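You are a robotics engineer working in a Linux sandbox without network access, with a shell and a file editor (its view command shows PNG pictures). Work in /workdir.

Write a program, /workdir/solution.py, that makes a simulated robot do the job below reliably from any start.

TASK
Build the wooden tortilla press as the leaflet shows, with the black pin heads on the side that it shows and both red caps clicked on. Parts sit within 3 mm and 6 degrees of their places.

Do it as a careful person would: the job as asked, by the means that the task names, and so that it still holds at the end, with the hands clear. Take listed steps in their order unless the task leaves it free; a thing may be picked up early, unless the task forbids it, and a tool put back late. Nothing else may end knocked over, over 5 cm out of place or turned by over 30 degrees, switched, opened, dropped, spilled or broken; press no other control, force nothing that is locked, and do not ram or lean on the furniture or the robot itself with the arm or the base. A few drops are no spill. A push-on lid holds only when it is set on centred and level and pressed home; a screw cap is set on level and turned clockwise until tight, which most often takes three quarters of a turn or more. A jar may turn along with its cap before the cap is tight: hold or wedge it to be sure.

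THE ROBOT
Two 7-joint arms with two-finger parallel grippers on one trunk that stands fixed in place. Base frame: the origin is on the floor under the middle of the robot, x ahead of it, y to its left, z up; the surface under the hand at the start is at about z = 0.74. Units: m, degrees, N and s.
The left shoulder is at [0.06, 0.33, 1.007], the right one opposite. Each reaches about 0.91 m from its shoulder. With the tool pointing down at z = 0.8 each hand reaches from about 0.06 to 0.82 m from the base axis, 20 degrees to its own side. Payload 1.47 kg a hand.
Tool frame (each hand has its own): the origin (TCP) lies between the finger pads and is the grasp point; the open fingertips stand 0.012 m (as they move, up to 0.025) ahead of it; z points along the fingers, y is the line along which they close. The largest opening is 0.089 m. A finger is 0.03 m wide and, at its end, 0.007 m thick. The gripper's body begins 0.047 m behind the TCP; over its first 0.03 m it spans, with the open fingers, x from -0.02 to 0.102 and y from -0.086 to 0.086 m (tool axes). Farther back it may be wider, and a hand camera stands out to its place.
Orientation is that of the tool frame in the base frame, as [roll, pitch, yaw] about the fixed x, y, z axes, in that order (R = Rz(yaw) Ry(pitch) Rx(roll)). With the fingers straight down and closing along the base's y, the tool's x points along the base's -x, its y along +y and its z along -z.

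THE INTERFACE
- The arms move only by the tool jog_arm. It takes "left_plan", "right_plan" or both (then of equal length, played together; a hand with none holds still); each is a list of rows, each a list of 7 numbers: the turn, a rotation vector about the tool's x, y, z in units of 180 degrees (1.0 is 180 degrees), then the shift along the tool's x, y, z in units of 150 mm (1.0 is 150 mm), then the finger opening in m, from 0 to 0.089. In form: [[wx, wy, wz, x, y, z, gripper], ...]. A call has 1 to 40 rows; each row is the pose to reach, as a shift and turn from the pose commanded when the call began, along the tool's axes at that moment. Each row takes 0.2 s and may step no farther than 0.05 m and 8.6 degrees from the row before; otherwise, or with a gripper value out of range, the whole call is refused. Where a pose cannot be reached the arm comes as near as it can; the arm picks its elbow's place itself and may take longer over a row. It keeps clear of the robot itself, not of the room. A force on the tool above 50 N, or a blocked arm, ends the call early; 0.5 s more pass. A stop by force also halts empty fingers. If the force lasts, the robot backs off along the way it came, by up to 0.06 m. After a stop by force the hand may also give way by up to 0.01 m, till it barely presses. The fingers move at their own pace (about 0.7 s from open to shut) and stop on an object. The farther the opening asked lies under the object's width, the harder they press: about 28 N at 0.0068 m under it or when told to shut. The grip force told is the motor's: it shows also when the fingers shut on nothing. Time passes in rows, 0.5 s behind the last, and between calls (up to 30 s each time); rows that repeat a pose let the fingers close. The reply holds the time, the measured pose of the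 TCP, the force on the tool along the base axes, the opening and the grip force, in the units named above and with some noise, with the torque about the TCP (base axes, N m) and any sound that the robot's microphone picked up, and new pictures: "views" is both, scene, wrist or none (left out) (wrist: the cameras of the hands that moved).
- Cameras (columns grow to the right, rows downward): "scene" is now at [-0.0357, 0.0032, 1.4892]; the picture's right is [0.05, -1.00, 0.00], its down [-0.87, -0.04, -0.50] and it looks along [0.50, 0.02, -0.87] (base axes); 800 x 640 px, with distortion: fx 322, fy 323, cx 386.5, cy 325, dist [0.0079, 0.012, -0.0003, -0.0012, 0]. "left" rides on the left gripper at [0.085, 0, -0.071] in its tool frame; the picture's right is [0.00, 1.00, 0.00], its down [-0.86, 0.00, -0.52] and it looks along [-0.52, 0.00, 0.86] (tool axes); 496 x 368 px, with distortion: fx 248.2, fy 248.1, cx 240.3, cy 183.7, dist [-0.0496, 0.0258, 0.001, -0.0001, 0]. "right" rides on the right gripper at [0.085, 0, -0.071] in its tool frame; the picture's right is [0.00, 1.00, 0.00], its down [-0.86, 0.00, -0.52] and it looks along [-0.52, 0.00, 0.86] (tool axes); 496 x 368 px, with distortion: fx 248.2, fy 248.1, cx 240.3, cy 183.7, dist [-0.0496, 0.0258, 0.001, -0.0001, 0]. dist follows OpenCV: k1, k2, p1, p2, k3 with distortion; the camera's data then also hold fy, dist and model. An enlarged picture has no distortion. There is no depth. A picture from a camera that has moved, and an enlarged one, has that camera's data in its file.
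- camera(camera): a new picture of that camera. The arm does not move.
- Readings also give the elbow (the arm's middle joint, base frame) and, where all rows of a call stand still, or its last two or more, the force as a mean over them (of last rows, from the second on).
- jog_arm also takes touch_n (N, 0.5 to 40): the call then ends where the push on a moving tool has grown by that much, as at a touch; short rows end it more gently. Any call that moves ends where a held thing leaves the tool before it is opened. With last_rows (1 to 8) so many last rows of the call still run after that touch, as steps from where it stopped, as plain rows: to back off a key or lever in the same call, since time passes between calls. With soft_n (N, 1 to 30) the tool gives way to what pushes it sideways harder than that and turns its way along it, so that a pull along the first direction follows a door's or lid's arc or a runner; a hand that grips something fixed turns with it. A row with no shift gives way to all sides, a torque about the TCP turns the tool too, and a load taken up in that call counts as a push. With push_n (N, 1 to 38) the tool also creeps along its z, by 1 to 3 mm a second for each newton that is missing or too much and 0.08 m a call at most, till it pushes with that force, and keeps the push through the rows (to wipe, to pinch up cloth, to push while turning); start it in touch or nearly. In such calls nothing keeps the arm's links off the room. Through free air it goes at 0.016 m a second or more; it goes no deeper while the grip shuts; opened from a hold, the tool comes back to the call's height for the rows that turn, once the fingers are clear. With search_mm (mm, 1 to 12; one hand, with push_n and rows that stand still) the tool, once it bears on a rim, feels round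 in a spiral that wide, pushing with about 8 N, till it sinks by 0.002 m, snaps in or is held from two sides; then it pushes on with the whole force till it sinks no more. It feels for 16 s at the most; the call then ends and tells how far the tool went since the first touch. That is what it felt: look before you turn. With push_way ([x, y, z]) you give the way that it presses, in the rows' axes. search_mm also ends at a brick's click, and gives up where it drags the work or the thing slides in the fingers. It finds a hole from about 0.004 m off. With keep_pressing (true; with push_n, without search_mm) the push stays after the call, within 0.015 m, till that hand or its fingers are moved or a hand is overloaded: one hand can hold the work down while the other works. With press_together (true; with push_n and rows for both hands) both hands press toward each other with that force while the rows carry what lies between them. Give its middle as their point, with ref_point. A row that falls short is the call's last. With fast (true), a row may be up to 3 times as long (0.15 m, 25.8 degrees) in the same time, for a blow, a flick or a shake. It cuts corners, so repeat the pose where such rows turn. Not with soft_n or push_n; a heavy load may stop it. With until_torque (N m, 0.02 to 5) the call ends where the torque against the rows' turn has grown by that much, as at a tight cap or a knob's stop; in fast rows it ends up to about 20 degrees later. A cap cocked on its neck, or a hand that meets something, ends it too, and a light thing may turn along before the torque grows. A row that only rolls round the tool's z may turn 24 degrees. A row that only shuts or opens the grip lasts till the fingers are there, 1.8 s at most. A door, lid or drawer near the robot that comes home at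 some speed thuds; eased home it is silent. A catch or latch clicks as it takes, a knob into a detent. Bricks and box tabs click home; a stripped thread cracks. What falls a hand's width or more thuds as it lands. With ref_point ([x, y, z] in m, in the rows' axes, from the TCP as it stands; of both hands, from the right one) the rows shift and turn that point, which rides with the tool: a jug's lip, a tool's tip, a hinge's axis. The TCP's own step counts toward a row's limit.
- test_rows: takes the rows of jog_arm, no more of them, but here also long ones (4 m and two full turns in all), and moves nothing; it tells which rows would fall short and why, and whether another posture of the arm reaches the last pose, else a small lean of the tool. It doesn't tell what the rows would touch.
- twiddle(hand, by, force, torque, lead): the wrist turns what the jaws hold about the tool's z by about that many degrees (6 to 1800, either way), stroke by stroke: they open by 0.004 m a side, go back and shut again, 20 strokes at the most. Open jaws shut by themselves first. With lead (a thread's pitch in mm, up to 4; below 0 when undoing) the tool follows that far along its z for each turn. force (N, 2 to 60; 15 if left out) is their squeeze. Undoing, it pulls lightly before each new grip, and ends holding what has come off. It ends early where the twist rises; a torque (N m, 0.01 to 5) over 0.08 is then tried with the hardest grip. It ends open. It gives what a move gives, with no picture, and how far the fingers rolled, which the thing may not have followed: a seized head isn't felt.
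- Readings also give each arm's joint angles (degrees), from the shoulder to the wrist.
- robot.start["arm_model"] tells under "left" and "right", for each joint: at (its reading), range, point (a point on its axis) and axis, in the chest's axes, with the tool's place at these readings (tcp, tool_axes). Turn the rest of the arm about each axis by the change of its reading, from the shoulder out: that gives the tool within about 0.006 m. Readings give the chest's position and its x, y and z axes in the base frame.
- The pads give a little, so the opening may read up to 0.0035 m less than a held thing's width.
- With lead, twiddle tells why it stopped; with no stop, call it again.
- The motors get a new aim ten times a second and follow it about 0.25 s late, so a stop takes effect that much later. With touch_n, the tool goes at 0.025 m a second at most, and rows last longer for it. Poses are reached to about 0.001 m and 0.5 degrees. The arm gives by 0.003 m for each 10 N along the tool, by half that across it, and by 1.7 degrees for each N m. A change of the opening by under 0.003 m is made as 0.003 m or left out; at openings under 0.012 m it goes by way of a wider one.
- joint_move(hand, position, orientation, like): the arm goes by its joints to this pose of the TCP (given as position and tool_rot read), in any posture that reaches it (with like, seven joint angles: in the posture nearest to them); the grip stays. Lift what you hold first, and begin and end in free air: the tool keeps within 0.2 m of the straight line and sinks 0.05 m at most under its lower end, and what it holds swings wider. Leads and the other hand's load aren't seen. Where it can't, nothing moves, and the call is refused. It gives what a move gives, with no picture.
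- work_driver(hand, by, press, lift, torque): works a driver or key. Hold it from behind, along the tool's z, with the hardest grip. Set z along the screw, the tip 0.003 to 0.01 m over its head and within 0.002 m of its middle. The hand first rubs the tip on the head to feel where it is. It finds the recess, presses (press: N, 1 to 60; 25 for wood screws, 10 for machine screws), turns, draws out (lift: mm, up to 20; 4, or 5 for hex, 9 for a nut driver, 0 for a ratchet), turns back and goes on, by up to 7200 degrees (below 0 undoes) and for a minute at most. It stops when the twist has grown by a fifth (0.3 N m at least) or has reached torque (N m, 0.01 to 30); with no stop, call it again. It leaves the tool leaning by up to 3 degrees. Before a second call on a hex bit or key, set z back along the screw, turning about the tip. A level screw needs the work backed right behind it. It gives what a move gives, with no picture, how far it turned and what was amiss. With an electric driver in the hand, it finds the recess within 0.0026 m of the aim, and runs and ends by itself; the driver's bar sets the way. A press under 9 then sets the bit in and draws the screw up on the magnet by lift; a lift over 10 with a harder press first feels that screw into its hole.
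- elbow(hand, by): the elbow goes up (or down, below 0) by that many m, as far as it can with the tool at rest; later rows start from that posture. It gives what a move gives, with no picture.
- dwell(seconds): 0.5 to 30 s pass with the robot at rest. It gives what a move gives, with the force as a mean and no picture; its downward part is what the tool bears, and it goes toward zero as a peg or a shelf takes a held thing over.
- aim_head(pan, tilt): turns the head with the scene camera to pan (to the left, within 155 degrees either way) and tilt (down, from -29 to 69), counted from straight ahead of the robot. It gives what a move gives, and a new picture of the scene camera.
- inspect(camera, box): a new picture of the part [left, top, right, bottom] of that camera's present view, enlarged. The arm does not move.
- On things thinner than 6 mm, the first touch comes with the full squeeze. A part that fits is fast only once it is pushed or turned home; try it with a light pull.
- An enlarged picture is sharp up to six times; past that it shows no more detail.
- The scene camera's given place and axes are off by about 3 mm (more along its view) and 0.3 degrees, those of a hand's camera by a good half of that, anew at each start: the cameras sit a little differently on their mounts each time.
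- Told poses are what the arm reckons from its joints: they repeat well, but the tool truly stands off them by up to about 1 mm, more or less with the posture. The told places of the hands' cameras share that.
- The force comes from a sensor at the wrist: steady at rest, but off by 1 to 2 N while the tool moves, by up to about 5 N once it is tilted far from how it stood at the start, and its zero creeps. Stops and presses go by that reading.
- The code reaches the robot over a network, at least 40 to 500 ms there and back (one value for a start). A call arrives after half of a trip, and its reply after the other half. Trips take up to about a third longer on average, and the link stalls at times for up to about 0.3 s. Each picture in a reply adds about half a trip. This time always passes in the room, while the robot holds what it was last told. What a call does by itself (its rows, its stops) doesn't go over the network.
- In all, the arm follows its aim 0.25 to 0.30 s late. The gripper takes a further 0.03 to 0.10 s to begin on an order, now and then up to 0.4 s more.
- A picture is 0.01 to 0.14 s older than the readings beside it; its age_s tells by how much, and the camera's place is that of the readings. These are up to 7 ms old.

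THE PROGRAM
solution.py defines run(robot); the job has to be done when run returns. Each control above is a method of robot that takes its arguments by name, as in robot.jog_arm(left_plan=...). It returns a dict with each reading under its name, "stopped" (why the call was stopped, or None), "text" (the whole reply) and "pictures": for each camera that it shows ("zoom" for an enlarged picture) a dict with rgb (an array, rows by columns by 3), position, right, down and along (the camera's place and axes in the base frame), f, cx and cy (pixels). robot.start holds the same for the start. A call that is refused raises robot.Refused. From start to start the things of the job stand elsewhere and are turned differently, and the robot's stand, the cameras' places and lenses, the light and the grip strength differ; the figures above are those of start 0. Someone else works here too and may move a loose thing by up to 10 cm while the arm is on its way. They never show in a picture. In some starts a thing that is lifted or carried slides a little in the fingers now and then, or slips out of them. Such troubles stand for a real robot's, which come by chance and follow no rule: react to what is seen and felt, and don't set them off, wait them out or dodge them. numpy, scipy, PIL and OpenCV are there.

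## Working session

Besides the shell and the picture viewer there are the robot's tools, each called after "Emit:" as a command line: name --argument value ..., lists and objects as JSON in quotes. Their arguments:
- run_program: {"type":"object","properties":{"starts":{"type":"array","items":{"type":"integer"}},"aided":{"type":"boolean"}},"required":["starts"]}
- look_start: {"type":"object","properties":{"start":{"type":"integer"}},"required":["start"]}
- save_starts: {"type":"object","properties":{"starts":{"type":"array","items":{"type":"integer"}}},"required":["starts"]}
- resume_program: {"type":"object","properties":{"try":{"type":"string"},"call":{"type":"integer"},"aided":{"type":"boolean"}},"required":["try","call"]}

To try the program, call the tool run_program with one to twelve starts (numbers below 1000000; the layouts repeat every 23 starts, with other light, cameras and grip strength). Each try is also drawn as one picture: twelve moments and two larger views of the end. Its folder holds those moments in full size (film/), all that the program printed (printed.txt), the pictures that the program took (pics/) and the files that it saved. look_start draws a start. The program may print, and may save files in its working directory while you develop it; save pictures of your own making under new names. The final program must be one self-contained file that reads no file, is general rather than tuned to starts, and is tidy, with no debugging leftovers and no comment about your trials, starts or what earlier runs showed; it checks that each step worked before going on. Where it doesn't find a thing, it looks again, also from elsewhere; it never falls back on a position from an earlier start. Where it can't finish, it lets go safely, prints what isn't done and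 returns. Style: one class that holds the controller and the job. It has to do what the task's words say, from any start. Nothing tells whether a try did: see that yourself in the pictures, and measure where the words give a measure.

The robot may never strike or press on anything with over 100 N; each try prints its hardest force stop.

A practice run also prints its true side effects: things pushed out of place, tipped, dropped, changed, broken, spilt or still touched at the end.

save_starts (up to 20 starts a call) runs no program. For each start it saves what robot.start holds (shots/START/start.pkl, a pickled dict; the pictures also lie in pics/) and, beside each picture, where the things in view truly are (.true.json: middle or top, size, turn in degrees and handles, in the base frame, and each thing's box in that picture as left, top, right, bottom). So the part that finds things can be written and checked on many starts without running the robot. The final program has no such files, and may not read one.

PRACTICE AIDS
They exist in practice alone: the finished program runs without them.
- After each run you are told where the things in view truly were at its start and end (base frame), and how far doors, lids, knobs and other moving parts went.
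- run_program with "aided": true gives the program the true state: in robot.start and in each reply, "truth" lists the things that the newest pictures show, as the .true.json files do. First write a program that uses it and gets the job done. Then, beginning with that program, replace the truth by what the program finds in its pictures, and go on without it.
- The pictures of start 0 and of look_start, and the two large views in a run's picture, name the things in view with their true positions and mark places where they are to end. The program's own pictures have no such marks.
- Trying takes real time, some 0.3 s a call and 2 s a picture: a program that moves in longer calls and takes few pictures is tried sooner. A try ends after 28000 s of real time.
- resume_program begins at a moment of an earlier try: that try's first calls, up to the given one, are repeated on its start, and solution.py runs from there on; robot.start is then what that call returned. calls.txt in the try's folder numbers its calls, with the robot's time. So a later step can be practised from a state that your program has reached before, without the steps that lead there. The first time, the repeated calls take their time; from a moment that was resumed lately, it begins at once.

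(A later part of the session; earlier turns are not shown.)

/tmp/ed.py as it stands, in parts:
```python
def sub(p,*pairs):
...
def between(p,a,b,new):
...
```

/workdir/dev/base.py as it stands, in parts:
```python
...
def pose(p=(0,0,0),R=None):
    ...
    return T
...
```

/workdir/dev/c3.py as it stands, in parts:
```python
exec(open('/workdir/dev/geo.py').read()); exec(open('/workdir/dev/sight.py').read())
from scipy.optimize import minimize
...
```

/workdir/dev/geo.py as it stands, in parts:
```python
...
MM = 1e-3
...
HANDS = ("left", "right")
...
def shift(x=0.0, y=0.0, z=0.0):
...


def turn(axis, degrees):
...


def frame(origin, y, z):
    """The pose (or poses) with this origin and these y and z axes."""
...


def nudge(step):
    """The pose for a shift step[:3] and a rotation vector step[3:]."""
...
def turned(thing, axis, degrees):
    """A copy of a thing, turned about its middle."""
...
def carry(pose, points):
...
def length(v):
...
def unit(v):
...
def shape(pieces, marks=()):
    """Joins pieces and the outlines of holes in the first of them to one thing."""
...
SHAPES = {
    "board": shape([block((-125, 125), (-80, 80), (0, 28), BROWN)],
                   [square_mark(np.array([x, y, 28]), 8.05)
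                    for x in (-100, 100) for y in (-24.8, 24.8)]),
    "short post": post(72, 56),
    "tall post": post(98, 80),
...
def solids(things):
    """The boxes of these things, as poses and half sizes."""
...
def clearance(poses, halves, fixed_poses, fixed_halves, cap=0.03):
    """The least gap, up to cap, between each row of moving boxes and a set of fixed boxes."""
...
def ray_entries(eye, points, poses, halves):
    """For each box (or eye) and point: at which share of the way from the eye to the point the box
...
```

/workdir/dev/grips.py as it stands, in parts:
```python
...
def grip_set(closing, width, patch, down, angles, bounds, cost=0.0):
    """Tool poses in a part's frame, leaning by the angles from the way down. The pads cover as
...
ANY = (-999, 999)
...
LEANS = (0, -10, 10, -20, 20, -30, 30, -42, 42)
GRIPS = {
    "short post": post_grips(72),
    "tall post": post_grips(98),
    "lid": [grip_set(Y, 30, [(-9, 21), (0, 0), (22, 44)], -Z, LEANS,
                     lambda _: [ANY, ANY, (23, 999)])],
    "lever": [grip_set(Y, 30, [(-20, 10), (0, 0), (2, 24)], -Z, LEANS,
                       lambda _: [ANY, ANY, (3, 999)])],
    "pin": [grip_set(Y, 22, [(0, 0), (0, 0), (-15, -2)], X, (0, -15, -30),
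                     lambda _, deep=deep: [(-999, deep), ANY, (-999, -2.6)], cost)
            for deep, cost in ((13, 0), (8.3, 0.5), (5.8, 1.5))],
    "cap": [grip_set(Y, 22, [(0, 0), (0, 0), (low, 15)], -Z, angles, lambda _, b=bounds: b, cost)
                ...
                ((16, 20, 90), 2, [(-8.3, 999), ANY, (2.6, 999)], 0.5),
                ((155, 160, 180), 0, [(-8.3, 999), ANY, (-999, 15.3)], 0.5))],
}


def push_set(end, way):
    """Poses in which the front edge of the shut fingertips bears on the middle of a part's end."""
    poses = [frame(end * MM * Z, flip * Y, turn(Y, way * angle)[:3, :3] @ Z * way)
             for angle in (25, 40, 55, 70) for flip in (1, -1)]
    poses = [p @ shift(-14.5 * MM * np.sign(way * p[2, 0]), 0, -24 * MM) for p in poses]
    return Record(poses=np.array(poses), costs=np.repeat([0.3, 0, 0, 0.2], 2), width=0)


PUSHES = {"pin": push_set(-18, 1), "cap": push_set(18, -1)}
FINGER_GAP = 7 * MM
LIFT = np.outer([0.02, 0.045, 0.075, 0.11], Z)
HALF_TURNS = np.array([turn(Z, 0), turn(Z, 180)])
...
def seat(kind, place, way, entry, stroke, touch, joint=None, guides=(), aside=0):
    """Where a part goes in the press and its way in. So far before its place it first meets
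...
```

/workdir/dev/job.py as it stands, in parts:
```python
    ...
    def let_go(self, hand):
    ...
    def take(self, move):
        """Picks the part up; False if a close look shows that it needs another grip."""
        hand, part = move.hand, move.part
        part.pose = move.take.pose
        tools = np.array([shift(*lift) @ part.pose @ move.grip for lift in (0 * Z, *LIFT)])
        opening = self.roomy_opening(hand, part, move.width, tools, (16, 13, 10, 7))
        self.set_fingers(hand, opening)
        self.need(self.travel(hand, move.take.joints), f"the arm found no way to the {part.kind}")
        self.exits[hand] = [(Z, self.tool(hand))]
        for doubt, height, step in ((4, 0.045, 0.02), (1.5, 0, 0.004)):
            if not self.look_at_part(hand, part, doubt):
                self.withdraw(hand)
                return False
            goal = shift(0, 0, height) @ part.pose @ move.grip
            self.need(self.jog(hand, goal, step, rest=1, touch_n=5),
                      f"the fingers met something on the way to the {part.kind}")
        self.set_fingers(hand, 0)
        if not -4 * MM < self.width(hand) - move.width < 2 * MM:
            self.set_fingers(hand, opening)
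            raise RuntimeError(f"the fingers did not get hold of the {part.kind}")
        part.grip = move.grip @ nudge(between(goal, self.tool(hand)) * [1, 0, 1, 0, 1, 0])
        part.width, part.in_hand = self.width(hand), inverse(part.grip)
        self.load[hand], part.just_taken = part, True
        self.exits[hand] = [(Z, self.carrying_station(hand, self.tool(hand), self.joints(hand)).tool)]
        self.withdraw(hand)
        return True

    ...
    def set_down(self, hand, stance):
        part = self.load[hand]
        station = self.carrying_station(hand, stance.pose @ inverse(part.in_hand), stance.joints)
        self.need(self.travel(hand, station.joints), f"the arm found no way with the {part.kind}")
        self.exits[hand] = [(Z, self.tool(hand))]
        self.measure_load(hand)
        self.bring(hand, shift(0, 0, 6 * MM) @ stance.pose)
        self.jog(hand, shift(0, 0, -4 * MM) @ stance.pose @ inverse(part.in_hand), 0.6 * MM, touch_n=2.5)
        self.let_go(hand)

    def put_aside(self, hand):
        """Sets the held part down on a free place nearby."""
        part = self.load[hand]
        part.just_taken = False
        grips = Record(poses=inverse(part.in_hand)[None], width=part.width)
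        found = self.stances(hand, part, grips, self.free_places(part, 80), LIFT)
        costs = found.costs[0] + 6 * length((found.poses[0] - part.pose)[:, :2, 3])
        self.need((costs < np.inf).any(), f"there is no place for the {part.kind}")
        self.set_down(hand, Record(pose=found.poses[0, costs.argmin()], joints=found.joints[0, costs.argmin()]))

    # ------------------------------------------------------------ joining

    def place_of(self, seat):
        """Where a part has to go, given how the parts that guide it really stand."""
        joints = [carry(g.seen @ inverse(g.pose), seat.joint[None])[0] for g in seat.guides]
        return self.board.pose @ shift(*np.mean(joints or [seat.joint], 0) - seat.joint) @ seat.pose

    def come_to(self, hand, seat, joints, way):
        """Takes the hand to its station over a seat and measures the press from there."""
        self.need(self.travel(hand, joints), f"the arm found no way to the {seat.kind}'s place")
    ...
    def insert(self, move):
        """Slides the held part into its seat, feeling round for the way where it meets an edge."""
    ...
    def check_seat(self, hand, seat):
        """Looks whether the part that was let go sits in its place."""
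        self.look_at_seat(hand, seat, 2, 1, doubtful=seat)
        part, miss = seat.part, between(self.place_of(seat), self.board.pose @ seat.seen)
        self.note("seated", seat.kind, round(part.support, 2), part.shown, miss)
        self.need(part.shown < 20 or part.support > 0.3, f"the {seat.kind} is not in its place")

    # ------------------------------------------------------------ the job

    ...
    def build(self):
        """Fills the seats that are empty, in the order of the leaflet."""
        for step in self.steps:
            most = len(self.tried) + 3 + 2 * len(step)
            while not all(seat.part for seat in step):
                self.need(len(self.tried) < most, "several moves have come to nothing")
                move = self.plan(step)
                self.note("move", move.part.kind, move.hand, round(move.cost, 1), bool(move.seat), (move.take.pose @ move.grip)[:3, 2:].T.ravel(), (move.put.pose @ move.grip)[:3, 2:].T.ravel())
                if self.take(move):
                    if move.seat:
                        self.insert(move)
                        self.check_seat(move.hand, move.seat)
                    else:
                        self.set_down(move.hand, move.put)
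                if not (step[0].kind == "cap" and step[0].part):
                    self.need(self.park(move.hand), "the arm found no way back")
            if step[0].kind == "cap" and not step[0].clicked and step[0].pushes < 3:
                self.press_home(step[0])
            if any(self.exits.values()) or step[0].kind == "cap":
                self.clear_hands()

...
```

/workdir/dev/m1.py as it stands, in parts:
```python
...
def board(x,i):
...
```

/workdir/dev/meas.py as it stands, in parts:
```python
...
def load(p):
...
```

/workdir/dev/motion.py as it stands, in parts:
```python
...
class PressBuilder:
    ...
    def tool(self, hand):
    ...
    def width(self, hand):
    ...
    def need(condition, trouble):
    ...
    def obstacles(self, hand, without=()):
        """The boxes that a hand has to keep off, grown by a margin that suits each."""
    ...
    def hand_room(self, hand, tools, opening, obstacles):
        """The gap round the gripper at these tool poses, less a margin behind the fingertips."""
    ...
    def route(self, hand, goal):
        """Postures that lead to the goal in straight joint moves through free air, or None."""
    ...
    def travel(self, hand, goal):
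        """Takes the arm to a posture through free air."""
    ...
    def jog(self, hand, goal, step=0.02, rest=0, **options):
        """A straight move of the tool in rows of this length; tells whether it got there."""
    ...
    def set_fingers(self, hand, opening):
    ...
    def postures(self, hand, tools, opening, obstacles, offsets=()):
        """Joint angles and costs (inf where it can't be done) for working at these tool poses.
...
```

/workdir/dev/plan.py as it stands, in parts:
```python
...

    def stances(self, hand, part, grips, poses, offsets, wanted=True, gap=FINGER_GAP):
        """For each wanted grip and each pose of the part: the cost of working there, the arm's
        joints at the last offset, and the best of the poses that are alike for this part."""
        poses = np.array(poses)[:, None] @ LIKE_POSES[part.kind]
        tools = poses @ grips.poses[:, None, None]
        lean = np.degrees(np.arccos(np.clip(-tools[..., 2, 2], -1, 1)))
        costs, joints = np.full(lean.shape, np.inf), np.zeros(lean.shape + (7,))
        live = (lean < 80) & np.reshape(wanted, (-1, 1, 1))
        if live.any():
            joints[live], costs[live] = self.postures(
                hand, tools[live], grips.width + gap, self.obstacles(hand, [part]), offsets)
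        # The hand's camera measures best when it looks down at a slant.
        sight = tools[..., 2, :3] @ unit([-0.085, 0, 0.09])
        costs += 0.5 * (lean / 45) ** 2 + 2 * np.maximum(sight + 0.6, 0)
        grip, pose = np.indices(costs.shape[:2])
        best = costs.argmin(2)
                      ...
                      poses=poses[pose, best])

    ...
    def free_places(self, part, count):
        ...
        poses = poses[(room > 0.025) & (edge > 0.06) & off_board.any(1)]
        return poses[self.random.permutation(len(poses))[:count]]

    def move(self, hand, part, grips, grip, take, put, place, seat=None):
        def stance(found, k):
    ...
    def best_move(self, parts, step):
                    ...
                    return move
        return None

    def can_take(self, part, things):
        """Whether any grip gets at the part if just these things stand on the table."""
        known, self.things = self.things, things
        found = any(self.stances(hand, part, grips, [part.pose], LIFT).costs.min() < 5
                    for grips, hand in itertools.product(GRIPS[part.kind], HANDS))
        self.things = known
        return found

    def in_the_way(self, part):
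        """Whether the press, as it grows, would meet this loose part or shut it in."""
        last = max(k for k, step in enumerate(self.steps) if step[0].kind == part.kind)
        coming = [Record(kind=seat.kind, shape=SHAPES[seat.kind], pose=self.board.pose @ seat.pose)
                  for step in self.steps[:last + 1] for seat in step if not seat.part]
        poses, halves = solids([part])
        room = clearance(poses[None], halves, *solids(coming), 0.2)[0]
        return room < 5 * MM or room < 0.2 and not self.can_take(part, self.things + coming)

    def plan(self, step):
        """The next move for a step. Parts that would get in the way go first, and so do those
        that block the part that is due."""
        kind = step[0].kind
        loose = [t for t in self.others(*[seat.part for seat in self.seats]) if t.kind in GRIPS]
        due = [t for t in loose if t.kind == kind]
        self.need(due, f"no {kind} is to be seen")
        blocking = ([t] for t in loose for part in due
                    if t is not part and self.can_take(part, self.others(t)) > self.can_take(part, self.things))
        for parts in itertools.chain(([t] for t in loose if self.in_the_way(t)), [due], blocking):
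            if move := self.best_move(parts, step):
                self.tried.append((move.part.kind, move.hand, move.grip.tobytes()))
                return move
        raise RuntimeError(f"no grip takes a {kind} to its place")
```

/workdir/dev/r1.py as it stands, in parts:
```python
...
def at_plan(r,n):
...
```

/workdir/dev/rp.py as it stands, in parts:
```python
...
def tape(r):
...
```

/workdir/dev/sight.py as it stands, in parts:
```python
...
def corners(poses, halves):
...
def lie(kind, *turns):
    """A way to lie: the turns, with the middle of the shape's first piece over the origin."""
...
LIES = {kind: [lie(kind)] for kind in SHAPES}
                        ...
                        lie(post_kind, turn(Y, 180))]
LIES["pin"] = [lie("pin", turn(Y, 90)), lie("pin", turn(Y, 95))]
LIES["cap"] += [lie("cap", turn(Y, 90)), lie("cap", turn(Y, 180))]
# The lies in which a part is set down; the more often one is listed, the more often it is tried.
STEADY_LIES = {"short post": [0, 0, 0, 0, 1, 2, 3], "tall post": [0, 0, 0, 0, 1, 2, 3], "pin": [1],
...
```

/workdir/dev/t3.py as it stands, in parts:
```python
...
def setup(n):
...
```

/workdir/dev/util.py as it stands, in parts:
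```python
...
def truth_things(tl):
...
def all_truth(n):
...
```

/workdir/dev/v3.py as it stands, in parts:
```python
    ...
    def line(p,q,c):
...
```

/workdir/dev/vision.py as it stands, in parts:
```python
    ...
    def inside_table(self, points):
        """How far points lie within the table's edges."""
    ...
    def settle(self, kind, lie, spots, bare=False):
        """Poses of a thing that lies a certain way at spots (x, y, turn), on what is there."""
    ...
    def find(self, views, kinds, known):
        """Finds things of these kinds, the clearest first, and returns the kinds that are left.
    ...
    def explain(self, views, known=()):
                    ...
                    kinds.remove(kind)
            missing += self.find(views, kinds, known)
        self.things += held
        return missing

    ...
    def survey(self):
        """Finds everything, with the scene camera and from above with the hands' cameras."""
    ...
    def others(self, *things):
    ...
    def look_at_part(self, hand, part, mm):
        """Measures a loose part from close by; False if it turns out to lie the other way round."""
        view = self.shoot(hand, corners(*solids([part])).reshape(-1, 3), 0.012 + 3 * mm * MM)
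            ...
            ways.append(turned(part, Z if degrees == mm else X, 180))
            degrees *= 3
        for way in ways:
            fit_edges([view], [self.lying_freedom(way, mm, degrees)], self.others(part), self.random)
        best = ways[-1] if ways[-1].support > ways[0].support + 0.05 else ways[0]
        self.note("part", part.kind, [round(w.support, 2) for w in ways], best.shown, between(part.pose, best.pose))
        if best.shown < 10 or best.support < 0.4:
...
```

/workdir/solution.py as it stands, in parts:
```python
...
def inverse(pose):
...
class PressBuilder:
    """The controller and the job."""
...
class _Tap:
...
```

```bash
cd /workdir/dev; ls ../runs | tail -22; diff <(tail -n +1 ../runs/017*/solution.py | sed -n '/^def run(robot):/,$p' | tail -40) /dev/null | cut -c1-220; cat ed.py; python3 - <<'E'
exec(open('/workdir/dev/lab.py').read())
for n in (0,3,7,8,14):
    th=truth_things(all_truth(n)); r=[t for t in th if t.kind=='rest'][0]
    print([ (inverse(r.pose)@t.pose)[:3,2:].T.ravel().round(4) for t in th if t.kind=='pin'])
E
```

```text
015_start76
015_start77
015_start80
016_start82
016_start83
016_start88
016_start89
016_start91
016_start94
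017_start83
018_start102
018_start105
018_start107
018_start112
018_start117
018_start98
019_start104
019_start108
019_start109
019_start110
019_start113
019_start96
1,5d0
< def run(robot):
<     def show(r): print({k:r[k] for k in ('time','left_position','left_tool_rot','left_wrist_force','left_width','stopped')}, r['text'].split('chest axes')[-1][60:600])
<     show(robot.start)
<     show(robot.jog_arm(left_plan=[[0,0,0,0,0,0,0]]*4, push_n=4, search_mm=4, push_way=[0,0,1]))
<     show(robot.jog_arm(left_plan=[[0,0,0,0,0,0,0]]*2, views='wrist'))
def sub(p,*pairs):
    p='/workdir/dev/'+p; s=open(p).read()
    for a,b in zip(pairs[::2],pairs[1::2]):
        assert s.count(a)==1,(p,a,s.count(a)); s=s.replace(a,b)
    open(p,'w').write(s)
def between(p,a,b,new):
    p='/workdir/dev/'+p; s=open(p).read(); i=s.index(a); j=s.index(b,i) if b else len(s)
    open(p,'w').write(s[:i]+new+s[j:])
[array([ 0.   ,  1.   ,  0.   , -0.03 , -0.035,  0.017]), array([ 0.   ,  1.   ,  0.   ,  0.03 , -0.034,  0.017])]
[array([ 0.   ,  1.   ,  0.   , -0.031, -0.035,  0.017]), array([ 0.   ,  1.   ,  0.   ,  0.029, -0.035,  0.017])]
[array([ 0.   ,  1.   ,  0.   , -0.03 , -0.035,  0.017]), array([ 0.   ,  1.   ,  0.   ,  0.03 , -0.035,  0.017])]
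[array([ 0.   ,  1.   ,  0.   , -0.03 , -0.035,  0.017]), array([ 0.   ,  1.   ,  0.   ,  0.03 , -0.034,  0.017])]
[array([-0.   ,  1.   ,  0.   , -0.03 , -0.035,  0.017]), array([-0.   ,  1.   ,  0.   ,  0.03 , -0.035,  0.017])]
```

```bash
cd /workdir/dev; cat > /tmp/e.py <<'E'
import sys; sys.path.insert(0,'/workdir/dev')
from ed import *
sub('grips.py',
'''    "lever": [grip_set(Y, 30, [(-20, 10), (0, 0), (2, 24)], -Z, LEANS,
                       lambda _: [ANY, ANY, (3, 999)])],
''','''    "lever": [grip_set(Y, 30, [(-20, 10), (0, 0), (2, 24)], -Z, LEANS,
                       lambda _: [ANY, ANY, (3, 999)]),
              grip_set(Z, 24, [(-20, 10), (3, 15), (12, 12)], -Y, LEANS[:5],
                       lambda _: [ANY, (3, 999), ANY])],
''',
'''def push_set(end, way):''','''# The lid is best held with the hand's camera looking toward its hinge.
GRIPS["lid"][0].costs += 0.4 * (GRIPS["lid"][0].poses[:, 0, 0] > 0)
# A lever that lies on its side is set down on an edge, from which it tips flat.
ON_EDGE = shift(0, -15 * MM) @ turn(X, 42) @ shift(0, 15 * MM)


def on_its_side(part):
    return part.kind == "lever" and abs(part.pose[2, 1]) > 0.5


def push_set(end, way):''',
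'''                ((155, 160, 180), 0, [(-8.3, 999), ANY, (-999, 15.3)], 0.5))],
}


''','''                ((155, 160, 180), 0, [(-8.3, 999), ANY, (-999, 15.3)], 0.5))],
}
''')
sub('sight.py',
'''LIES["pin"] = [''','''LIES["lever"].append(lie("lever", turn(X, 90)))
LIES["pin"] = [''',
'''# The lies in which a part is set down;''','''# Where pins fit into the grooves of their rest.
GROOVES = [half @ frame(np.array([x, -34.7, 16.5]) * MM, X, Y) for half in HALF_TURNS for x in (-30, 30)]
# The lies in which a part is set down;''')
sub('vision.py',
'''            missing += self.find(views, kinds, known)
        self.things += held''','''            in_rest = [Record(kind="pin", shape=SHAPES["pin"], pose=rest.pose @ groove_pose)
                       for rest in self.things if rest.kind == "rest" for groove_pose in GROOVES]
            missing += self.find(views, kinds, [*known, *in_rest])
        self.things += held''',
'''            degrees *= 3
''','''            degrees *= 3
        if part.kind == "lever":
            ways.append(turned(part, part.pose[:3, 0], -90 if on_its_side(part) else 90))
            ways[-1].pose[2, 3] += -3 * MM if on_its_side(part) else 3 * MM
''',
'False if it turns out to lie the other way round.','False if it turns out to lie another way.')
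sub('plan.py',
'''        return poses[self.random.permutation(len(poses))[:count]]
''','''        poses = poses[self.random.permutation(len(poses))[:count]]
        return poses @ ON_EDGE if on_its_side(part) else poses
''',
'''    def plan(self, step):
        """The next move for a step. Parts that would get in the way go first, and so do those
        that block the part that is due."""
        kind = step[0].kind
        loose = [t for t in self.others(*[seat.part for seat in self.seats]) if t.kind in GRIPS]
        due = [t for t in loose if t.kind == kind]
        self.need(due, f"no {kind} is to be seen")
''','''    def loose(self, *kinds):
        return [t for t in self.others(*[seat.part for seat in self.seats]) if t.kind in kinds]

    def plan(self, step):
        """The next move for a step, or None. Parts that would get in the way go first, and so do
        those that block the part that is due."""
        loose, due = self.loose(*GRIPS), self.loose(step[0].kind)
        self.need(due, f"no {step[0].kind} is to be seen")
''',
'''        raise RuntimeError(f"no grip takes a {kind} to its place")
''','''        return None

    def slides(self, part):
        """Straight ways along the table to where a grip gets at the part, the best first."""
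        ways = np.array([turn(Z, angle)[:3, 0] for angle in range(0, 360, 20)])
        offsets = ways[:, None] * np.linspace(0.02, 0.2, 10)[:, None]
        poses = frame(offsets, Y, Z) @ part.pose
        room = clearance(poses.reshape(-1, 1, 4, 4) @ part.shape.poses, part.shape.halves,
                         *solids(self.others(part))).reshape(poses.shape[:2])
        middle = carry(part.pose, part.shape.middle[None])
        inside = self.inside_table(middle + offsets) > min(self.inside_table(middle)[0], 0.08)
        free = np.minimum.accumulate(inside & (room > -2 * MM), 1) & (np.arange(10) % 3 == 2)
        if not free.any():
            return []
        costs = [self.stances(hand, part, grips, poses[free], LIFT).costs + grips.costs[:, None]
                 for hand, grips in itertools.product(HANDS, GRIPS[part.kind])]
        costs = np.vstack(costs).min(0) + 15 * length(offsets[free])
        return [offsets[free][k] for k in np.argsort(costs) if costs[k] < np.inf]

    def best_shove(self, part):
        """How shut fingertips can push a part that no grip gets at to a better place, or None."""
        middle = carry(part.pose, part.shape.middle[None])[0]
        floor = carry(part.pose, part.shape.edge)[:, 2].min()
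        for offset, hand in itertools.product(self.slides(part), HANDS):
            way = unit(offset)
            behind = 0.3 * (1 - ray_entries(middle - 0.3 * way, middle[None], *solids([part])).min())
            pivot = np.cross(middle - self.arms[hand].points[0], Z)
            tools = np.array([shift(*(middle - (behind + lead) * way)[:2], floor + 4 * MM + lean * MM / 4)
                              @ turn(pivot, lean) @ frame(0 * Z, way, -Z) @ turn(Z, roll) @ shift(0, 0, -24 * MM)
                              for lead in (0.03, 0.045) for lean in (0, 15, 30) for roll in range(0, 360, 90)])
            joints, costs = self.postures(hand, tools, 0, self.obstacles(hand), LIFT)
            stroke = offset + 0.02 * way
            path = np.vstack([np.linspace(0 * stroke, stroke, 9)[1:], stroke + LIFT])
            costs += self.postures(hand, tools, 0, self.obstacles(hand, [part]), path)[1]
            best = costs.argmin()
            if costs[best] < np.inf and self.route(hand, joints[best]):
                return Record(hand=hand, part=part, tool=tools[best], joints=joints[best], stroke=stroke)
        return None
''')
sub('job.py',
'''        self.jog(hand, shift(0, 0, -4 * MM) @ stance.pose @ inverse(part.in_hand), 0.6 * MM, touch_n=2.5)
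        self.let_go(hand)
''','''        self.jog(hand, shift(0, 0, -4 * MM) @ stance.pose @ inverse(part.in_hand), 0.6 * MM, touch_n=2.5)
        if on_its_side(part):
            self.exits[hand].append((-self.tool(hand)[:3, 2], self.tool(hand) @ shift(0, 0, -0.035)))
        self.let_go(hand)
        if on_its_side(part):
            part.pose = stance.pose @ inverse(ON_EDGE)

    def shove(self, kind):
        """Pushes a part of this kind that no grip gets at to where one does."""
        shove = next(filter(None, map(self.best_shove, self.loose(kind))), None)
        self.need(shove, f"no hand gets at the {kind}")
        hand = shove.hand
        self.tried.append((kind, hand, None))
        self.note("shove", kind, hand, shove.tool[:3, 2:].T.ravel(), shove.stroke)
        self.set_fingers(hand, 0)
        self.need(self.travel(hand, shove.joints), f"the arm found no way to the {kind}")
        self.exits[hand] = [(Z, self.tool(hand))]
        self.need(self.jog(hand, shove.tool, 4 * MM, touch_n=4),
                  f"the fingers met something on the way to the {kind}")
        self.jog(hand, shift(*shove.stroke) @ shove.tool, 3 * MM, touch_n=7)
        self.jog(hand, shift(*-0.01 * unit(shove.stroke)) @ self.tool(hand))
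''',
'''        """Fills the seats that are empty, in the order of the leaflet."""
        for step in self.steps:
''','''        """Fills the seats that are empty, in the order of the leaflet, as far as it gets without a
        new survey."""
        surveyed = len(self.tried)
        for step in self.steps:
''',
'''                move = self.plan(step)
''','''                move = self.plan(step)
                if not move:
                    if len(self.tried) == surveyed:
                        self.shove(step[0].kind)
                    return
''',
'''        part.grip = move.grip @ nudge(between(goal, self.tool(hand)) * [1, 0, 1, 0, 1, 0])
        part.width, part.in_hand = self.width(hand), inverse(part.grip)
''','''        grip = move.grip @ nudge(between(goal, self.tool(hand)) * [1, 0, 1, 0, 1, 0])
        part.width, part.in_hand = self.width(hand), inverse(grip)
        self.note("taken", part.kind, part.width, setattr(part, "grip", grip))
''',
'''        part, miss = seat.part, between(self.place_of(seat), self.board.pose @ seat.seen)
        self.note("seated", seat.kind, round(part.support, 2), part.shown, miss)
        self.need(part.shown < 20 or part.support > 0.3, f"the {seat.kind} is not in its place")
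''','''        part, miss = seat.part, between(self.place_of(seat), self.board.pose @ seat.seen)
        self.note("seated", seat.kind, round(part.support, 2), part.shown, miss)
        near = length(miss[:2]) < 4 * MM and abs(miss[2]) < (4 if seat.way[2] else 9) * MM
        self.need(part.shown < 20 or part.support > 0.3 and near, f"the {seat.kind} is not in its place")
''')
E
python3 /tmp/e.py; sed -i 's/def stances(self, hand, part, grips, poses, offsets/&/' plan.py; export OMP_NUM_THREADS=1; cat > /tmp/q.py <<'E'
exec(open('/workdir/dev/r1.py').read().split("if __name__")[0])
b,step=at_plan('019_start96',115)
t=time.time(); print(b.plan(step),time.time()-t)
part=b.loose('tall post')[0]; s=b.best_shove(part); print(s.hand,s.tool,s.stroke,time.time()-t)
b,step=at_plan('019_start104',312)
part=b.loose('lever')[0]; print(GRIPS['lever'][1].costs, GRIPS['lever'][1].poses[0])
part.pose=shift(0,0,.003)@turned(part,part.pose[:3,0],90).pose
t=time.time(); m=b.plan(step); print(m.hand,m.cost,m.seat,m.put.pose,m.put.pose@m.grip,time.time()-t)
for gap in (0,4.5,8,12): print(gap,b.hand_room(m.hand,(m.put.pose@m.grip)[None],.024+gap*MM,b.obstacles(m.hand,[part])))
E
python3 /tmp/q.py
```

```text
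None 2.1073155403137207Traceback (most recent call last):
  File "/tmp/q.py", line 4, in <module>
    part=b.loose('tall post')[0]; s=b.best_shove(part); print(s.hand,s.tool,s.stroke,time.time()-t)
                                                              ^^^^^^
AttributeError: 'NoneType' object has no attribute 'hand'
```

```bash
cd /workdir/dev; cat > t6.py <<'E'
exec(open('/workdir/dev/t3.py').read().split("from itertools")[0])
def case(seed):
    rng=np.random.default_rng(seed)
    n=int(rng.integers(23)); b=setup(n)
    kind,k=[('short post',0),('short post',0),('tall post',1),('tall post',1),('cap',4),('cap',7),('pin',3),('pin',6)][rng.integers(8)]
    li={'short post':[1,1,1,2],'tall post':[1,1,1,2],'cap':[1,1,1,0,2],'pin':[1]}[kind]; li=li[rng.integers(len(li))]
    for step in b.steps[:k]+[b.steps[k][1:]]:
        for s in step:
            c=b.loose(s.kind); s.part=c[rng.integers(len(c))]; s.part.pose=b.board.pose@s.pose
    c=b.loose(kind); part=c[rng.integers(len(c))]; origin=part.pose[:2,3].copy(); goal=(b.board.pose@b.steps[k][0].pose)[:2,3]
    while True:
        u=rng.uniform(0,1)*(rng.uniform()<.5)
        sp=np.array([[*(origin+u*(goal-origin)+rng.normal(size=2)*(.08 if kind=='cap' else .045)),rng.uniform(0,6.28)]])
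        part.pose=b.settle(kind,LIES[kind][li],sp,True)[0]
        if b.inside_table(sp)[0]>.01 and clearance(solids([part])[0][None],part.shape.halves,*solids(b.others(part)))[0]>0.001: break
    return b,part,b.steps[k],(seed,n,kind,li,sp[0,:2])
def takeable(b,part): return any(b.stances(h,part,g,[part.pose],LIFT).costs.min()<np.inf for g in GRIPS[part.kind] for h in HANDS)
if __name__=='__main__':
  for seed in (range(int(sys.argv[1]),int(sys.argv[2])) if sys.argv[1]!='-' else map(int,sys.argv[2:])):
    b,part,step,info=case(seed)
    if takeable(b,part): continue
    known=b.things; b.things=[part]; alone=takeable(b,part); b.things=known
    if part.kind in('cap','pin'): b.things=b.others(*[t for t in b.loose(part.kind) if t is not part])
    t=time.time(); m=b.plan(step); s=None if m else b.best_shove(part)
    print(*info,'tight' if alone else 'far','plan:'+m.part.kind if m else ('shove %.2f'%length(s.stroke) if s else 'NONE %d'%len(b.slides(part))),round(time.time()-t),flush=True)
E
export OMP_NUM_THREADS=1 OPENBLAS_NUM_THREADS=1; (timeout 550 python3 t6.py 0 150 > /tmp/a.txt 2>&1 &  timeout 550 python3 t6.py 150 300 > /tmp/b.txt 2>&1; wait); cat /tmp/a.txt /tmp/b.txt
```

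```text
0 19 cap 1 [0.852 0.603] far NONE 21 2
26 19 tall post 1 [0.849 0.249] tight NONE 2 3
28 15 pin 1 [ 0.626 -0.245] tight shove 0.08 7
38 5 tall post 1 [0.824 0.192] tight plan:cap 3
46 11 pin 1 [ 0.492 -0.273] tight shove 0.08 4
49 0 tall post 2 [ 0.461 -0.116] tight shove 0.08 13
52 22 cap 1 [0.751 0.523] tight plan:pin 2
56 8 cap 1 [0.622 0.081] tight NONE 21 10
60 4 tall post 1 [0.875 0.289] far shove 0.20 2
74 4 pin 1 [0.723 0.336] tight shove 0.08 2
80 20 cap 1 [ 0.705 -0.05 ] tight NONE 5 4
86 22 cap 1 [0.731 0.168] tight NONE 0 2
88 11 short post 2 [ 0.56  -0.134] tight plan:tall post 14
89 19 cap 1 [0.88  0.374] far shove 0.14 5
94 1 short post 2 [0.663 0.155] tight shove 0.14 11
98 7 pin 1 [ 0.432 -0.155] tight shove 0.08 7
108 0 pin 1 [ 0.474 -0.216] tight NONE 6 7
113 6 short post 2 [ 0.665 -0.071] tight shove 0.20 9
118 8 pin 1 [ 0.67  -0.381] tight shove 0.08 4
120 7 pin 1 [ 0.586 -0.232] tight shove 0.08 4
121 6 cap 1 [ 0.477 -0.038] tight NONE 6 8
136 22 short post 1 [0.81  0.303] far NONE 5 5
137 11 pin 1 [ 0.612 -0.363] tight plan:pin 0
139 10 tall post 2 [ 0.542 -0.171] tight shove 0.14 11
144 7 pin 1 [ 0.54  -0.248] tight shove 0.08 5
146 20 pin 1 [ 0.563 -0.42 ] tight plan:pin 0
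148 2 cap 1 [0.424 0.14 ] tight NONE 29 6
153 16 pin 1 [ 0.532 -0.195] tight shove 0.08 4
156 22 short post 1 [0.814 0.353] tight plan:tall post 6
157 0 tall post 2 [ 0.423 -0.122] tight shove 0.14 12
173 19 short post 1 [0.73  0.326] tight NONE 1 12
175 17 cap 1 [ 0.65  -0.012] tight shove 0.08 5
179 22 pin 1 [0.842 0.174] far shove 0.14 3
180 5 cap 1 [ 0.583 -0.08 ] tight shove 0.08 3
181 16 pin 1 [ 0.669 -0.277] tight shove 0.08 4
185 6 short post 2 [ 0.785 -0.263] tight plan:tall post 7
188 9 short post 2 [0.863 0.019] far plan:cap 2
190 6 cap 1 [0.74  0.185] tight shove 0.08 3
194 21 pin 1 [ 0.539 -0.212] tight shove 0.14 7
195 6 short post 1 [ 0.757 -0.015] tight NONE 3 9
198 9 pin 1 [0.587 0.341] tight shove 0.14 7
201 6 pin 1 [ 0.544 -0.294] tight shove 0.08 4
208 20 pin 1 [ 0.599 -0.288] tight NONE 9 3
217 17 pin 1 [ 0.573 -0.045] tight NONE 7 7
224 19 cap 1 [0.853 0.281] far shove 0.14 4
225 19 cap 1 [0.813 0.5  ] far shove 0.08 2
230 13 short post 2 [0.79  0.497] tight plan:tall post 5
233 2 short post 1 [ 0.819 -0.08 ] tight NONE 3 5
234 10 pin 1 [ 0.497 -0.341] tight plan:cap 5
236 12 pin 1 [ 0.675 -0.33 ] tight shove 0.08 2
238 14 tall post 1 [ 0.605 -0.041] tight shove 0.08 6
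239 19 short post 1 [0.868 0.282] far NONE 0 6
240 20 cap 1 [ 0.791 -0.143] tight shove 0.20 3
244 22 short post 1 [0.847 0.356] far NONE 6 5
247 7 pin 1 [ 0.502 -0.256] tight shove 0.08 4
249 16 pin 1 [ 0.509 -0.18 ] tight shove 0.08 4
250 9 short post 1 [0.836 0.052] far plan:cap 2
255 4 pin 1 [0.754 0.303] tight shove 0.08 4
276 14 pin 1 [ 0.567 -0.18 ] tight NONE 14 8
279 13 short post 1 [0.792 0.554] far shove 0.08 6
280 8 pin 1 [ 0.654 -0.377] tight shove 0.08 4
282 17 cap 1 [ 0.451 -0.008] tight shove 0.14 5
284 5 cap 1 [0.546 0.109] tight NONE 4 4
287 21 pin 1 [ 0.501 -0.185] tight shove 0.08 5
289 15 pin 1 [ 0.641 -0.211] tight shove 0.08 7
291 1 short post 1 [0.651 0.166] tight shove 0.14 12
```

```bash
cd /workdir/dev; cat > /tmp/e.py <<'E'
import sys; sys.path.insert(0,'/workdir/dev')
from ed import *
between('plan.py','    def slides(self, part):',None,'''    def slides(self, part):
        """Ways for a part to slide or swing along the table to where a grip gets at it, the best
        first. Each is given as the point to push on and that point's stroke."""
        shares = np.linspace(0.15, 1, 8)
        middle = carry(part.pose, part.shape.middle[None])[0]
        motions = [(middle, [shift(*share * span * turn(Z, angle)[:3, 0]) for share in shares])
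                   for angle in range(0, 360, 20) for span in (0.05, 0.11, 0.18)]
        heights = part.shape.edge[:, 2]
        ends = carry(part.pose, np.outer([heights.min() + 0.01, heights.max() - 0.01], Z))
        for (end, other), angle in itertools.product((ends, ends[::-1]), (-50, -30, 30, 50)):
            pivot = shift(*end + 0.8 * (other - end))
            motions.append((end, [pivot @ turn(Z, s * angle) @ inverse(pivot) for s in shares]))
        points, paths = map(np.array, zip(*motions))
        strokes = carry(paths[:, -1], points[:, None])[:, 0] - points
        poses = (paths @ part.pose).reshape(-1, 1, 4, 4)
        room = clearance(poses @ part.shape.poses, part.shape.halves, *solids(self.others(part)))
        inside = self.inside_table(points + strokes) > np.minimum(self.inside_table(points) - 0.03, 0.08)
        inside &= self.inside_table(carry(paths[:, -1], middle[None])[:, 0]) > 0.04
        free = inside & (room.reshape(len(paths), -1).min(1) > -4 * MM) & (length(strokes) > 0.015)
        if not free.any():
            return []
        costs = [self.stances(hand, part, grips, paths[free, -1] @ part.pose, LIFT).costs
                 + grips.costs[:, None] for hand, grips in itertools.product(HANDS, GRIPS[part.kind])]
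        costs = np.vstack(costs).min(0) + 15 * length(strokes[free])
        return [(points[free][k], strokes[free][k]) for k in np.argsort(costs) if costs[k] < np.inf]

    def best_shove(self, part):
        """How shut fingertips can push a part that no grip gets at to a better place, or None."""
        floor = carry(part.pose, part.shape.edge)[:, 2].min()
        for (point, stroke), hand in itertools.product(self.slides(part), HANDS):
            way = unit(stroke)
            entry = ray_entries(point - 0.3 * way, point[None], *solids([part])).min()
            contact = (point - 0.3 * (1 - min(entry, 1)) * way) * [1, 1, 0] + floor * Z
            tools = frame(contact, np.cross(Z, way), Z) @ SHOVES.poses
            joints, costs = self.postures(hand, tools, 0, self.obstacles(hand), LIFT)
            live = np.flatnonzero(costs < np.inf)
            if not len(live):
                continue
            tools, goals = tools[live], frame(stroke + SHOVES.leads[live, None] * way, Y, Z) @ tools[live]
            back = np.linspace(0 * stroke, -stroke, 9)[1:]
            costs = costs[live] + SHOVES.costs[live] + self.postures(
                hand, goals, 0, self.obstacles(hand, [part]), [*back, *LIFT])[1]
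            best = costs.argmin()
            if costs[best] < np.inf and self.route(hand, joints[live[best]]):
                return Record(hand=hand, start=tools[best], goal=goals[best], joints=joints[live[best]])
        return None
''')
sub('grips.py','''PUSHES = {''','''def shove_set():
    """Poses of shut fingertips that are about to push along x on a thing at the origin, each with
    its lead before it meets the thing."""
    leans = [np.eye(4)] + [turn(turn(Z, side)[:3, 1], lean) for side in range(0, 360, 45)
                           for lean in (15, 30, 45) if lean < 45 or 90 <= side <= 270]
    poses, leads, costs = [], [], []
    for lean, roll, lead in itertools.product(leans, range(0, 360, 90), (7, 16, 30)):
        pose = lean @ turn(Y, 180) @ turn(Z, roll)
        front, _, low = np.abs(pose[:3, :2]) @ [15, 7]
        poses.append(shift(*np.array([-front - lead, 0, low + 3.5]) * MM) @ pose @ shift(0, 0, -24.3 * MM))
        leads.append(lead * MM)
        costs.append(low / 5 + max(-4 * pose[0, 2], 0) + abs(lead - 16) / 20)
    return Record(poses=np.array(poses), leads=np.array(leads), costs=np.array(costs))


SHOVES = shove_set()
PUSHES = {''')
sub('job.py','''shove.tool[:3, 2:].T.ravel(), shove.stroke)''','''shove.start[:3, 2:].T.ravel(), (shove.goal - shove.start)[:3, 3])''',
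'self.jog(hand, shove.tool, 4 * MM, touch_n=4)','self.jog(hand, shove.start, 4 * MM, touch_n=4)',
'''        self.jog(hand, shift(*shove.stroke) @ shove.tool, 3 * MM, touch_n=7)
        self.jog(hand, shift(*-0.01 * unit(shove.stroke)) @ self.tool(hand))
''','''        self.jog(hand, shove.goal, 3 * MM, touch_n=7)
        self.jog(hand, shift(*0.008 * unit((shove.start - shove.goal)[:3, 3])) @ self.tool(hand))
''')
sub('t6.py',"length(s.stroke)","length((s.goal-s.start)[:3,3])")
E
python3 /tmp/e.py; export OMP_NUM_THREADS=1 OPENBLAS_NUM_THREADS=1; (timeout 550 python3 t6.py - $(grep NONE /tmp/a.txt | cut -d' ' -f1) > /tmp/a2.txt 2>&1 &  timeout 550 python3 t6.py - $(grep NONE /tmp/b.txt | cut -d' ' -f1) > /tmp/b2.txt 2>&1; wait); cat /tmp/a2.txt /tmp/b2.txt; sed -i 's/s.tool,s.stroke/s.start,s.goal[:3,3]/' /tmp/q.py; python3 /tmp/q.py
```

```text
0 19 cap 1 [0.852 0.603] far shove 0.12 1
26 19 tall post 1 [0.849 0.249] tight NONE 2 3
56 8 cap 1 [0.622 0.081] tight NONE 20 10
80 20 cap 1 [ 0.705 -0.05 ] tight NONE 5 4
86 22 cap 1 [0.731 0.168] tight NONE 0 2
108 0 pin 1 [ 0.474 -0.216] tight NONE 6 7
121 6 cap 1 [ 0.477 -0.038] tight shove 0.07 8
136 22 short post 1 [0.81  0.303] far NONE 4 6
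148 2 cap 1 [0.424 0.14 ] tight shove 0.07 4
173 19 short post 1 [0.73  0.326] tight NONE 4 12
195 6 short post 1 [ 0.757 -0.015] tight NONE 3 9
208 20 pin 1 [ 0.599 -0.288] tight NONE 9 4
217 17 pin 1 [ 0.573 -0.045] tight shove 0.06 8
233 2 short post 1 [ 0.819 -0.08 ] tight shove 0.08 6
239 19 short post 1 [0.868 0.282] far NONE 0 6
244 22 short post 1 [0.847 0.356] far NONE 6 5
276 14 pin 1 [ 0.567 -0.18 ] tight shove 0.05 6
284 5 cap 1 [0.546 0.109] tight shove 0.07 4
None 2.19343900680542
left [[ 0.555  0.812  0.181  0.76 ]
 [ 0.665 -0.302 -0.683  0.306]
 [-0.5    0.5   -0.707  0.772]
 [ 0.     0.     0.     1.   ]] [0.801 0.282 0.772] 2.392279863357544
[0.555 0.555 0.98  0.98  0.98  0.98  1.259 1.259 1.259 1.259] [[ 1.     0.     0.    -0.005]
 [ 0.     0.    -1.     0.028]
 [ 0.     1.     0.     0.012]
 [ 0.     0.     0.     1.   ]]
left 14.497989527256367 None [[ 0.939  0.256 -0.231  0.652]
 [-0.345  0.698 -0.628  0.19 ]
 [ 0.     0.669  0.743  0.75 ]
 [ 0.     0.     0.     1.   ]] [[ 0.939 -0.231 -0.256  0.652]
 [-0.345 -0.628 -0.698  0.204]
 [ 0.     0.743 -0.669  0.778]
 [ 0.     0.     0.     1.   ]] 0.7031753063201904
0 [0.007]
4.5 [0.005]
8 [0.004]
12 [0.003]
```

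```bash
cd /workdir/dev; cat > t7.py <<'E'
exec(open('/workdir/dev/t6.py').read().split("if __name__")[0])
ims=[]
for seed in map(int,sys.argv[1:]):
    b,part,step,info=case(seed); im=np.full((300,300,3),255,np.uint8); c=info[4]
    px=lambda p:np.int32(np.stack([150-(p[...,1]-c[1])*800,150-(p[...,0]-c[0])*800],-1))
    cv2.polylines(im,[px(carry(b.table.pose,np.array([(1,1,0),(1,-1,0),(-1,-1,0),(-1,1,0)])*[*b.table.half,0]))],True,(0,160,0))
    for t in b.things:
        for P in corners(*solids([t])): cv2.polylines(im,[cv2.convexHull(px(P))],True,(0,0,255) if t is part else (0,0,0))
    for p,s in b.slides(part): cv2.line(im,tuple(px(p)),tuple(px(p+s)),(255,150,0))
    cv2.putText(im,f'{seed} {info[2]} {c.round(2)}',(3,14),0,.45,(200,0,0)); cv2.rectangle(im,(0,0),(299,299),(99,99,99)); ims.append(im)
ims+=[ims[0]*0]*(-len(ims)%4)
cv2.imwrite('/tmp/m.png',np.vstack([np.hstack(ims[i:i+4]) for i in range(0,len(ims),4)]))
E
export OMP_NUM_THREADS=1; python3 t7.py 26 56 80 86 108 136 173 195 208 239 244
```

```text
(no output)
```

View /tmp/m.png

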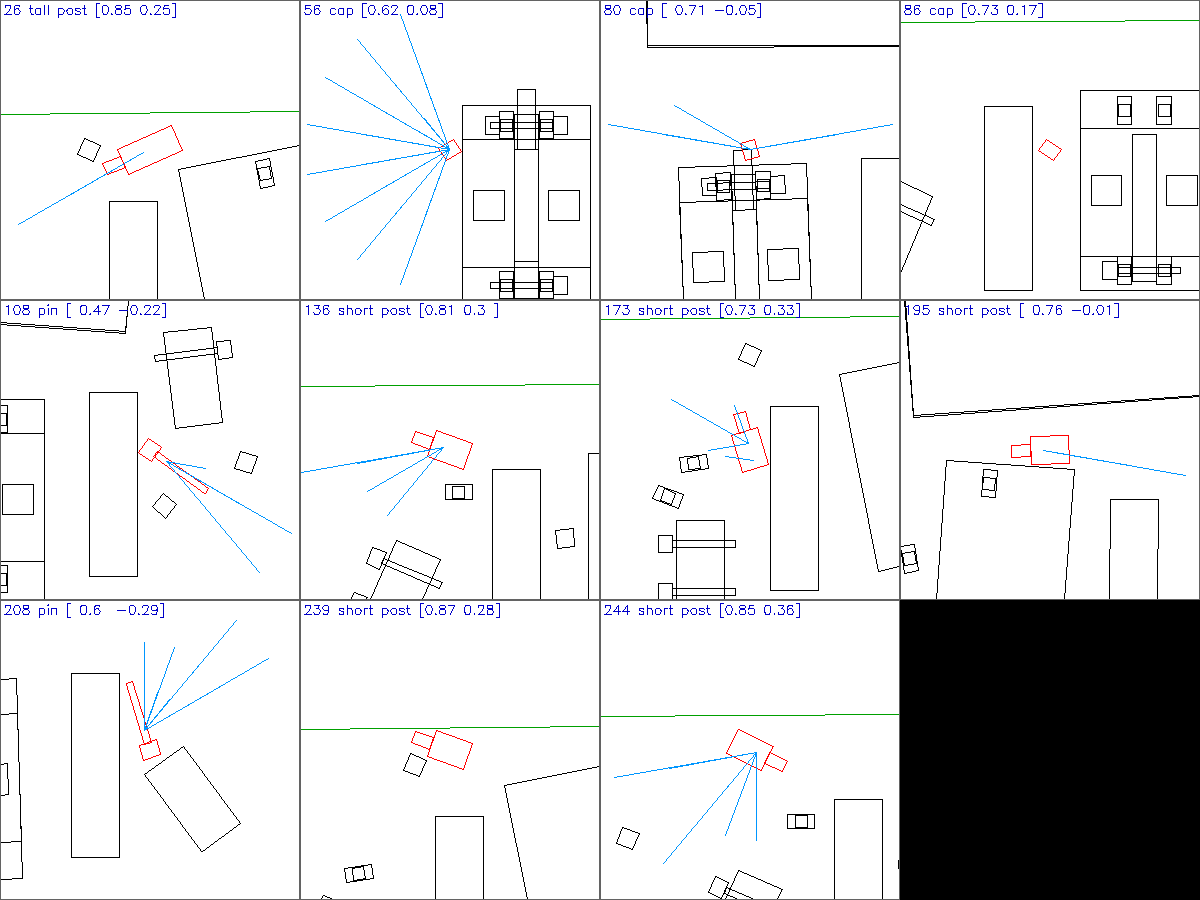

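```bash
cd /workdir/dev; cat > /tmp/e.py <<'E'
import sys; sys.path.insert(0,'/workdir/dev')
from ed import *
sub('grips.py','''# The lid is best held''','''# Grips that serve only to get a fallen part out of an awkward spot.
GRIPS["short post"] += [grip_set(Z, 72, [(-7, 7), (-7, 7), (36, 36)], down, (0, -20, 20, -35, 35),
                                 lambda _, b=bounds: b, 3)
                        for down, bounds in ((Y, [ANY, (-999, 9), ANY]), (X, [(-999, 17), ANY, ANY]))]
GRIPS["pin"].append(grip_set(Y, 8, [(0, 0), (0, 0), (8, 30)], X, (0, -25, 25),
                             lambda _: [(-999, 5), ANY, (3, 999)], 3))
GRIPS["cap"].append(grip_set(Z, 18, [(-8, 8), (-8, 8), (9, 9)], X, (0,),
                             lambda _: [(-999, 5), ANY, ANY], 2))
# The lid is best held''')
E
python3 /tmp/e.py; export OMP_NUM_THREADS=1 OPENBLAS_NUM_THREADS=1; python3 - <<'E'
exec(open('/workdir/dev/rp.py').read())
for k,n in (('short post',2),('pin',1),('cap',1)):
    for g in GRIPS[k][-n:]: print(k,g.costs[::2],[p[:3,3]*1e3 for p in g.poses[::2]])
E
(timeout 550 python3 t6.py - $(cut -d' ' -f1 /tmp/a.txt) > /tmp/a2.txt 2>&1 &  timeout 550 python3 t6.py - $(cut -d' ' -f1 /tmp/b.txt) > /tmp/b2.txt 2>&1; wait); cat /tmp/a2.txt /tmp/b2.txt
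```

```text
short post [3.087 3.479 3.479 3.627 3.627] [array([ -0., -16.,  36.]), array([ -0.86 , -19.906,  36.   ]), array([  0.86 , -19.906,  36.   ]), array([ -4.345, -20.153,  36.   ]), array([  4.345, -20.153,  36.   ])]
short post [3.003 3.012 3.012 3.023 3.023] [array([-8., -0., 36.]), array([-11.96 ,   2.225,  36.   ]), array([-11.96 ,  -2.225,  36.   ]), array([-12.37 ,   4.999,  36.   ]), array([-12.37 ,  -4.999,  36.   ])]
pin [3.027 4.489 4.681] [array([-20.,   0.,  19.]), array([-24.043,   0.   ,  23.236]), array([-24.409,   0.   ,  28.175])]
cap [2.651] [array([-20.,   0.,   9.])]
0 19 cap 1 [0.852 0.603] far shove 0.12 2
26 19 tall post 1 [0.849 0.249] tight NONE 2 3
38 5 tall post 1 [0.824 0.192] tight plan:cap 2
46 11 pin 1 [ 0.492 -0.273] tight shove 0.07 4
49 0 tall post 2 [ 0.461 -0.116] tight shove 0.08 12
56 8 cap 1 [0.622 0.081] tight shove 0.13 9
60 4 tall post 1 [0.875 0.289] far shove 0.20 2
80 20 cap 1 [ 0.705 -0.05 ] tight NONE 9 4
86 22 cap 1 [0.731 0.168] tight shove 0.20 2
89 19 cap 1 [0.88  0.374] far shove 0.12 4
94 1 short post 2 [0.663 0.155] tight shove 0.14 10
113 6 short post 2 [ 0.665 -0.071] tight shove 0.07 8
121 6 cap 1 [ 0.477 -0.038] tight shove 0.07 7
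136 22 short post 1 [0.81  0.303] tight plan:tall post 5
139 10 tall post 2 [ 0.542 -0.171] tight shove 0.14 9
146 20 pin 1 [ 0.563 -0.42 ] tight plan:pin 0
148 2 cap 1 [0.424 0.14 ] tight shove 0.07 4
156 22 short post 1 [0.814 0.353] tight plan:tall post 6
157 0 tall post 2 [ 0.423 -0.122] tight shove 0.13 12
173 19 short post 1 [0.73  0.326] tight NONE 8 11
179 22 pin 1 [0.842 0.174] far NONE 9 3
185 6 short post 2 [ 0.785 -0.263] tight plan:tall post 6
188 9 short post 2 [0.863 0.019] far plan:cap 2
195 6 short post 1 [ 0.757 -0.015] tight NONE 9 8
198 9 pin 1 [0.587 0.341] tight plan:pin 4
217 17 pin 1 [ 0.573 -0.045] tight shove 0.06 7
224 19 cap 1 [0.853 0.281] far shove 0.13 4
230 13 short post 2 [0.79  0.497] tight plan:tall post 5
233 2 short post 1 [ 0.819 -0.08 ] tight shove 0.08 5
238 14 tall post 1 [ 0.605 -0.041] tight shove 0.08 5
239 19 short post 1 [0.868 0.282] tight NONE 0 5
244 22 short post 1 [0.847 0.356] tight plan:tall post 5
250 9 short post 1 [0.836 0.052] far plan:cap 2
276 14 pin 1 [ 0.567 -0.18 ] tight shove 0.05 6
282 17 cap 1 [ 0.451 -0.008] tight shove 0.20 4
284 5 cap 1 [0.546 0.109] tight shove 0.07 4
291 1 short post 1 [0.651 0.166] tight shove 0.07 10
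```

```bash
cd /workdir/dev; sed -i 's/(Y, \[ANY, (-999, 9), ANY\])/(Y, [ANY, (-999, 12), ANY])/' grips.py; cat > mkres <<'E'
#!/bin/bash
# mkres RUN snapshot_call  : build a solution that resumes with the builder state of that run
cd /workdir/dev; ./mk; python3 - "$1" "$2" "$3" <<'P'
import sys,pickle,base64,zlib
r,n=sys.argv[1],int(sys.argv[2])
start,_=pickle.load(open(f'/workdir/runs/{r}/tape.pkl','rb')); snaps=pickle.load(open(f'/workdir/runs/{r}/snaps.pkl','rb'))
blob=[s for s in snaps if s[0]<=n][-1][2]
for p in start['pictures'].values(): p['rgb']=p['rgb']*0
open('/workdir/solution.py','a').write(f'''
_RES={base64.b64encode(zlib.compress(pickle.dumps((start,blob))))!r}
def run(robot):
    import base64, zlib
    start, blob = _pk.loads(zlib.decompress(base64.b64decode(_RES)))
    tap = _Tap(robot); tap.start = start; tap.b = b = PressBuilder(tap)
    b.__dict__.update(_pk.loads(blob)); b.state = robot.start
    for t in b.things + [s.part for s in b.seats if s.part] + [b.board]: t.shape = SHAPES[t.kind]
    {sys.argv[3]}
    try: b.run()
    finally:
        _pk.dump((start, tap.log), open('tape.pkl', 'wb')); _pk.dump(_SNAPS, open('snaps.pkl', 'wb'))
''')
P
E
chmod +x mkres; sed -n '101,106p' ../runs/019_start96/calls.txt | cut -c1-100;  sed -n '297,302p' ../runs/019_start104/calls.txt | cut -c1-100; ./mkres 019_start96 109 pass
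```

```text
101 205.4 s jog_arm
102 207.0 s jog_arm
103 209.7 s joint_move
104 212.1 s joint_move
105 213.5 s jog_arm
106 214.6 s aim_head
297 590.4 s joint_move
298 592.0 s jog_arm
299 594.6 s joint_move
300 597.0 s joint_move
301 598.0 s jog_arm
302 599.1 s aim_head
built
```

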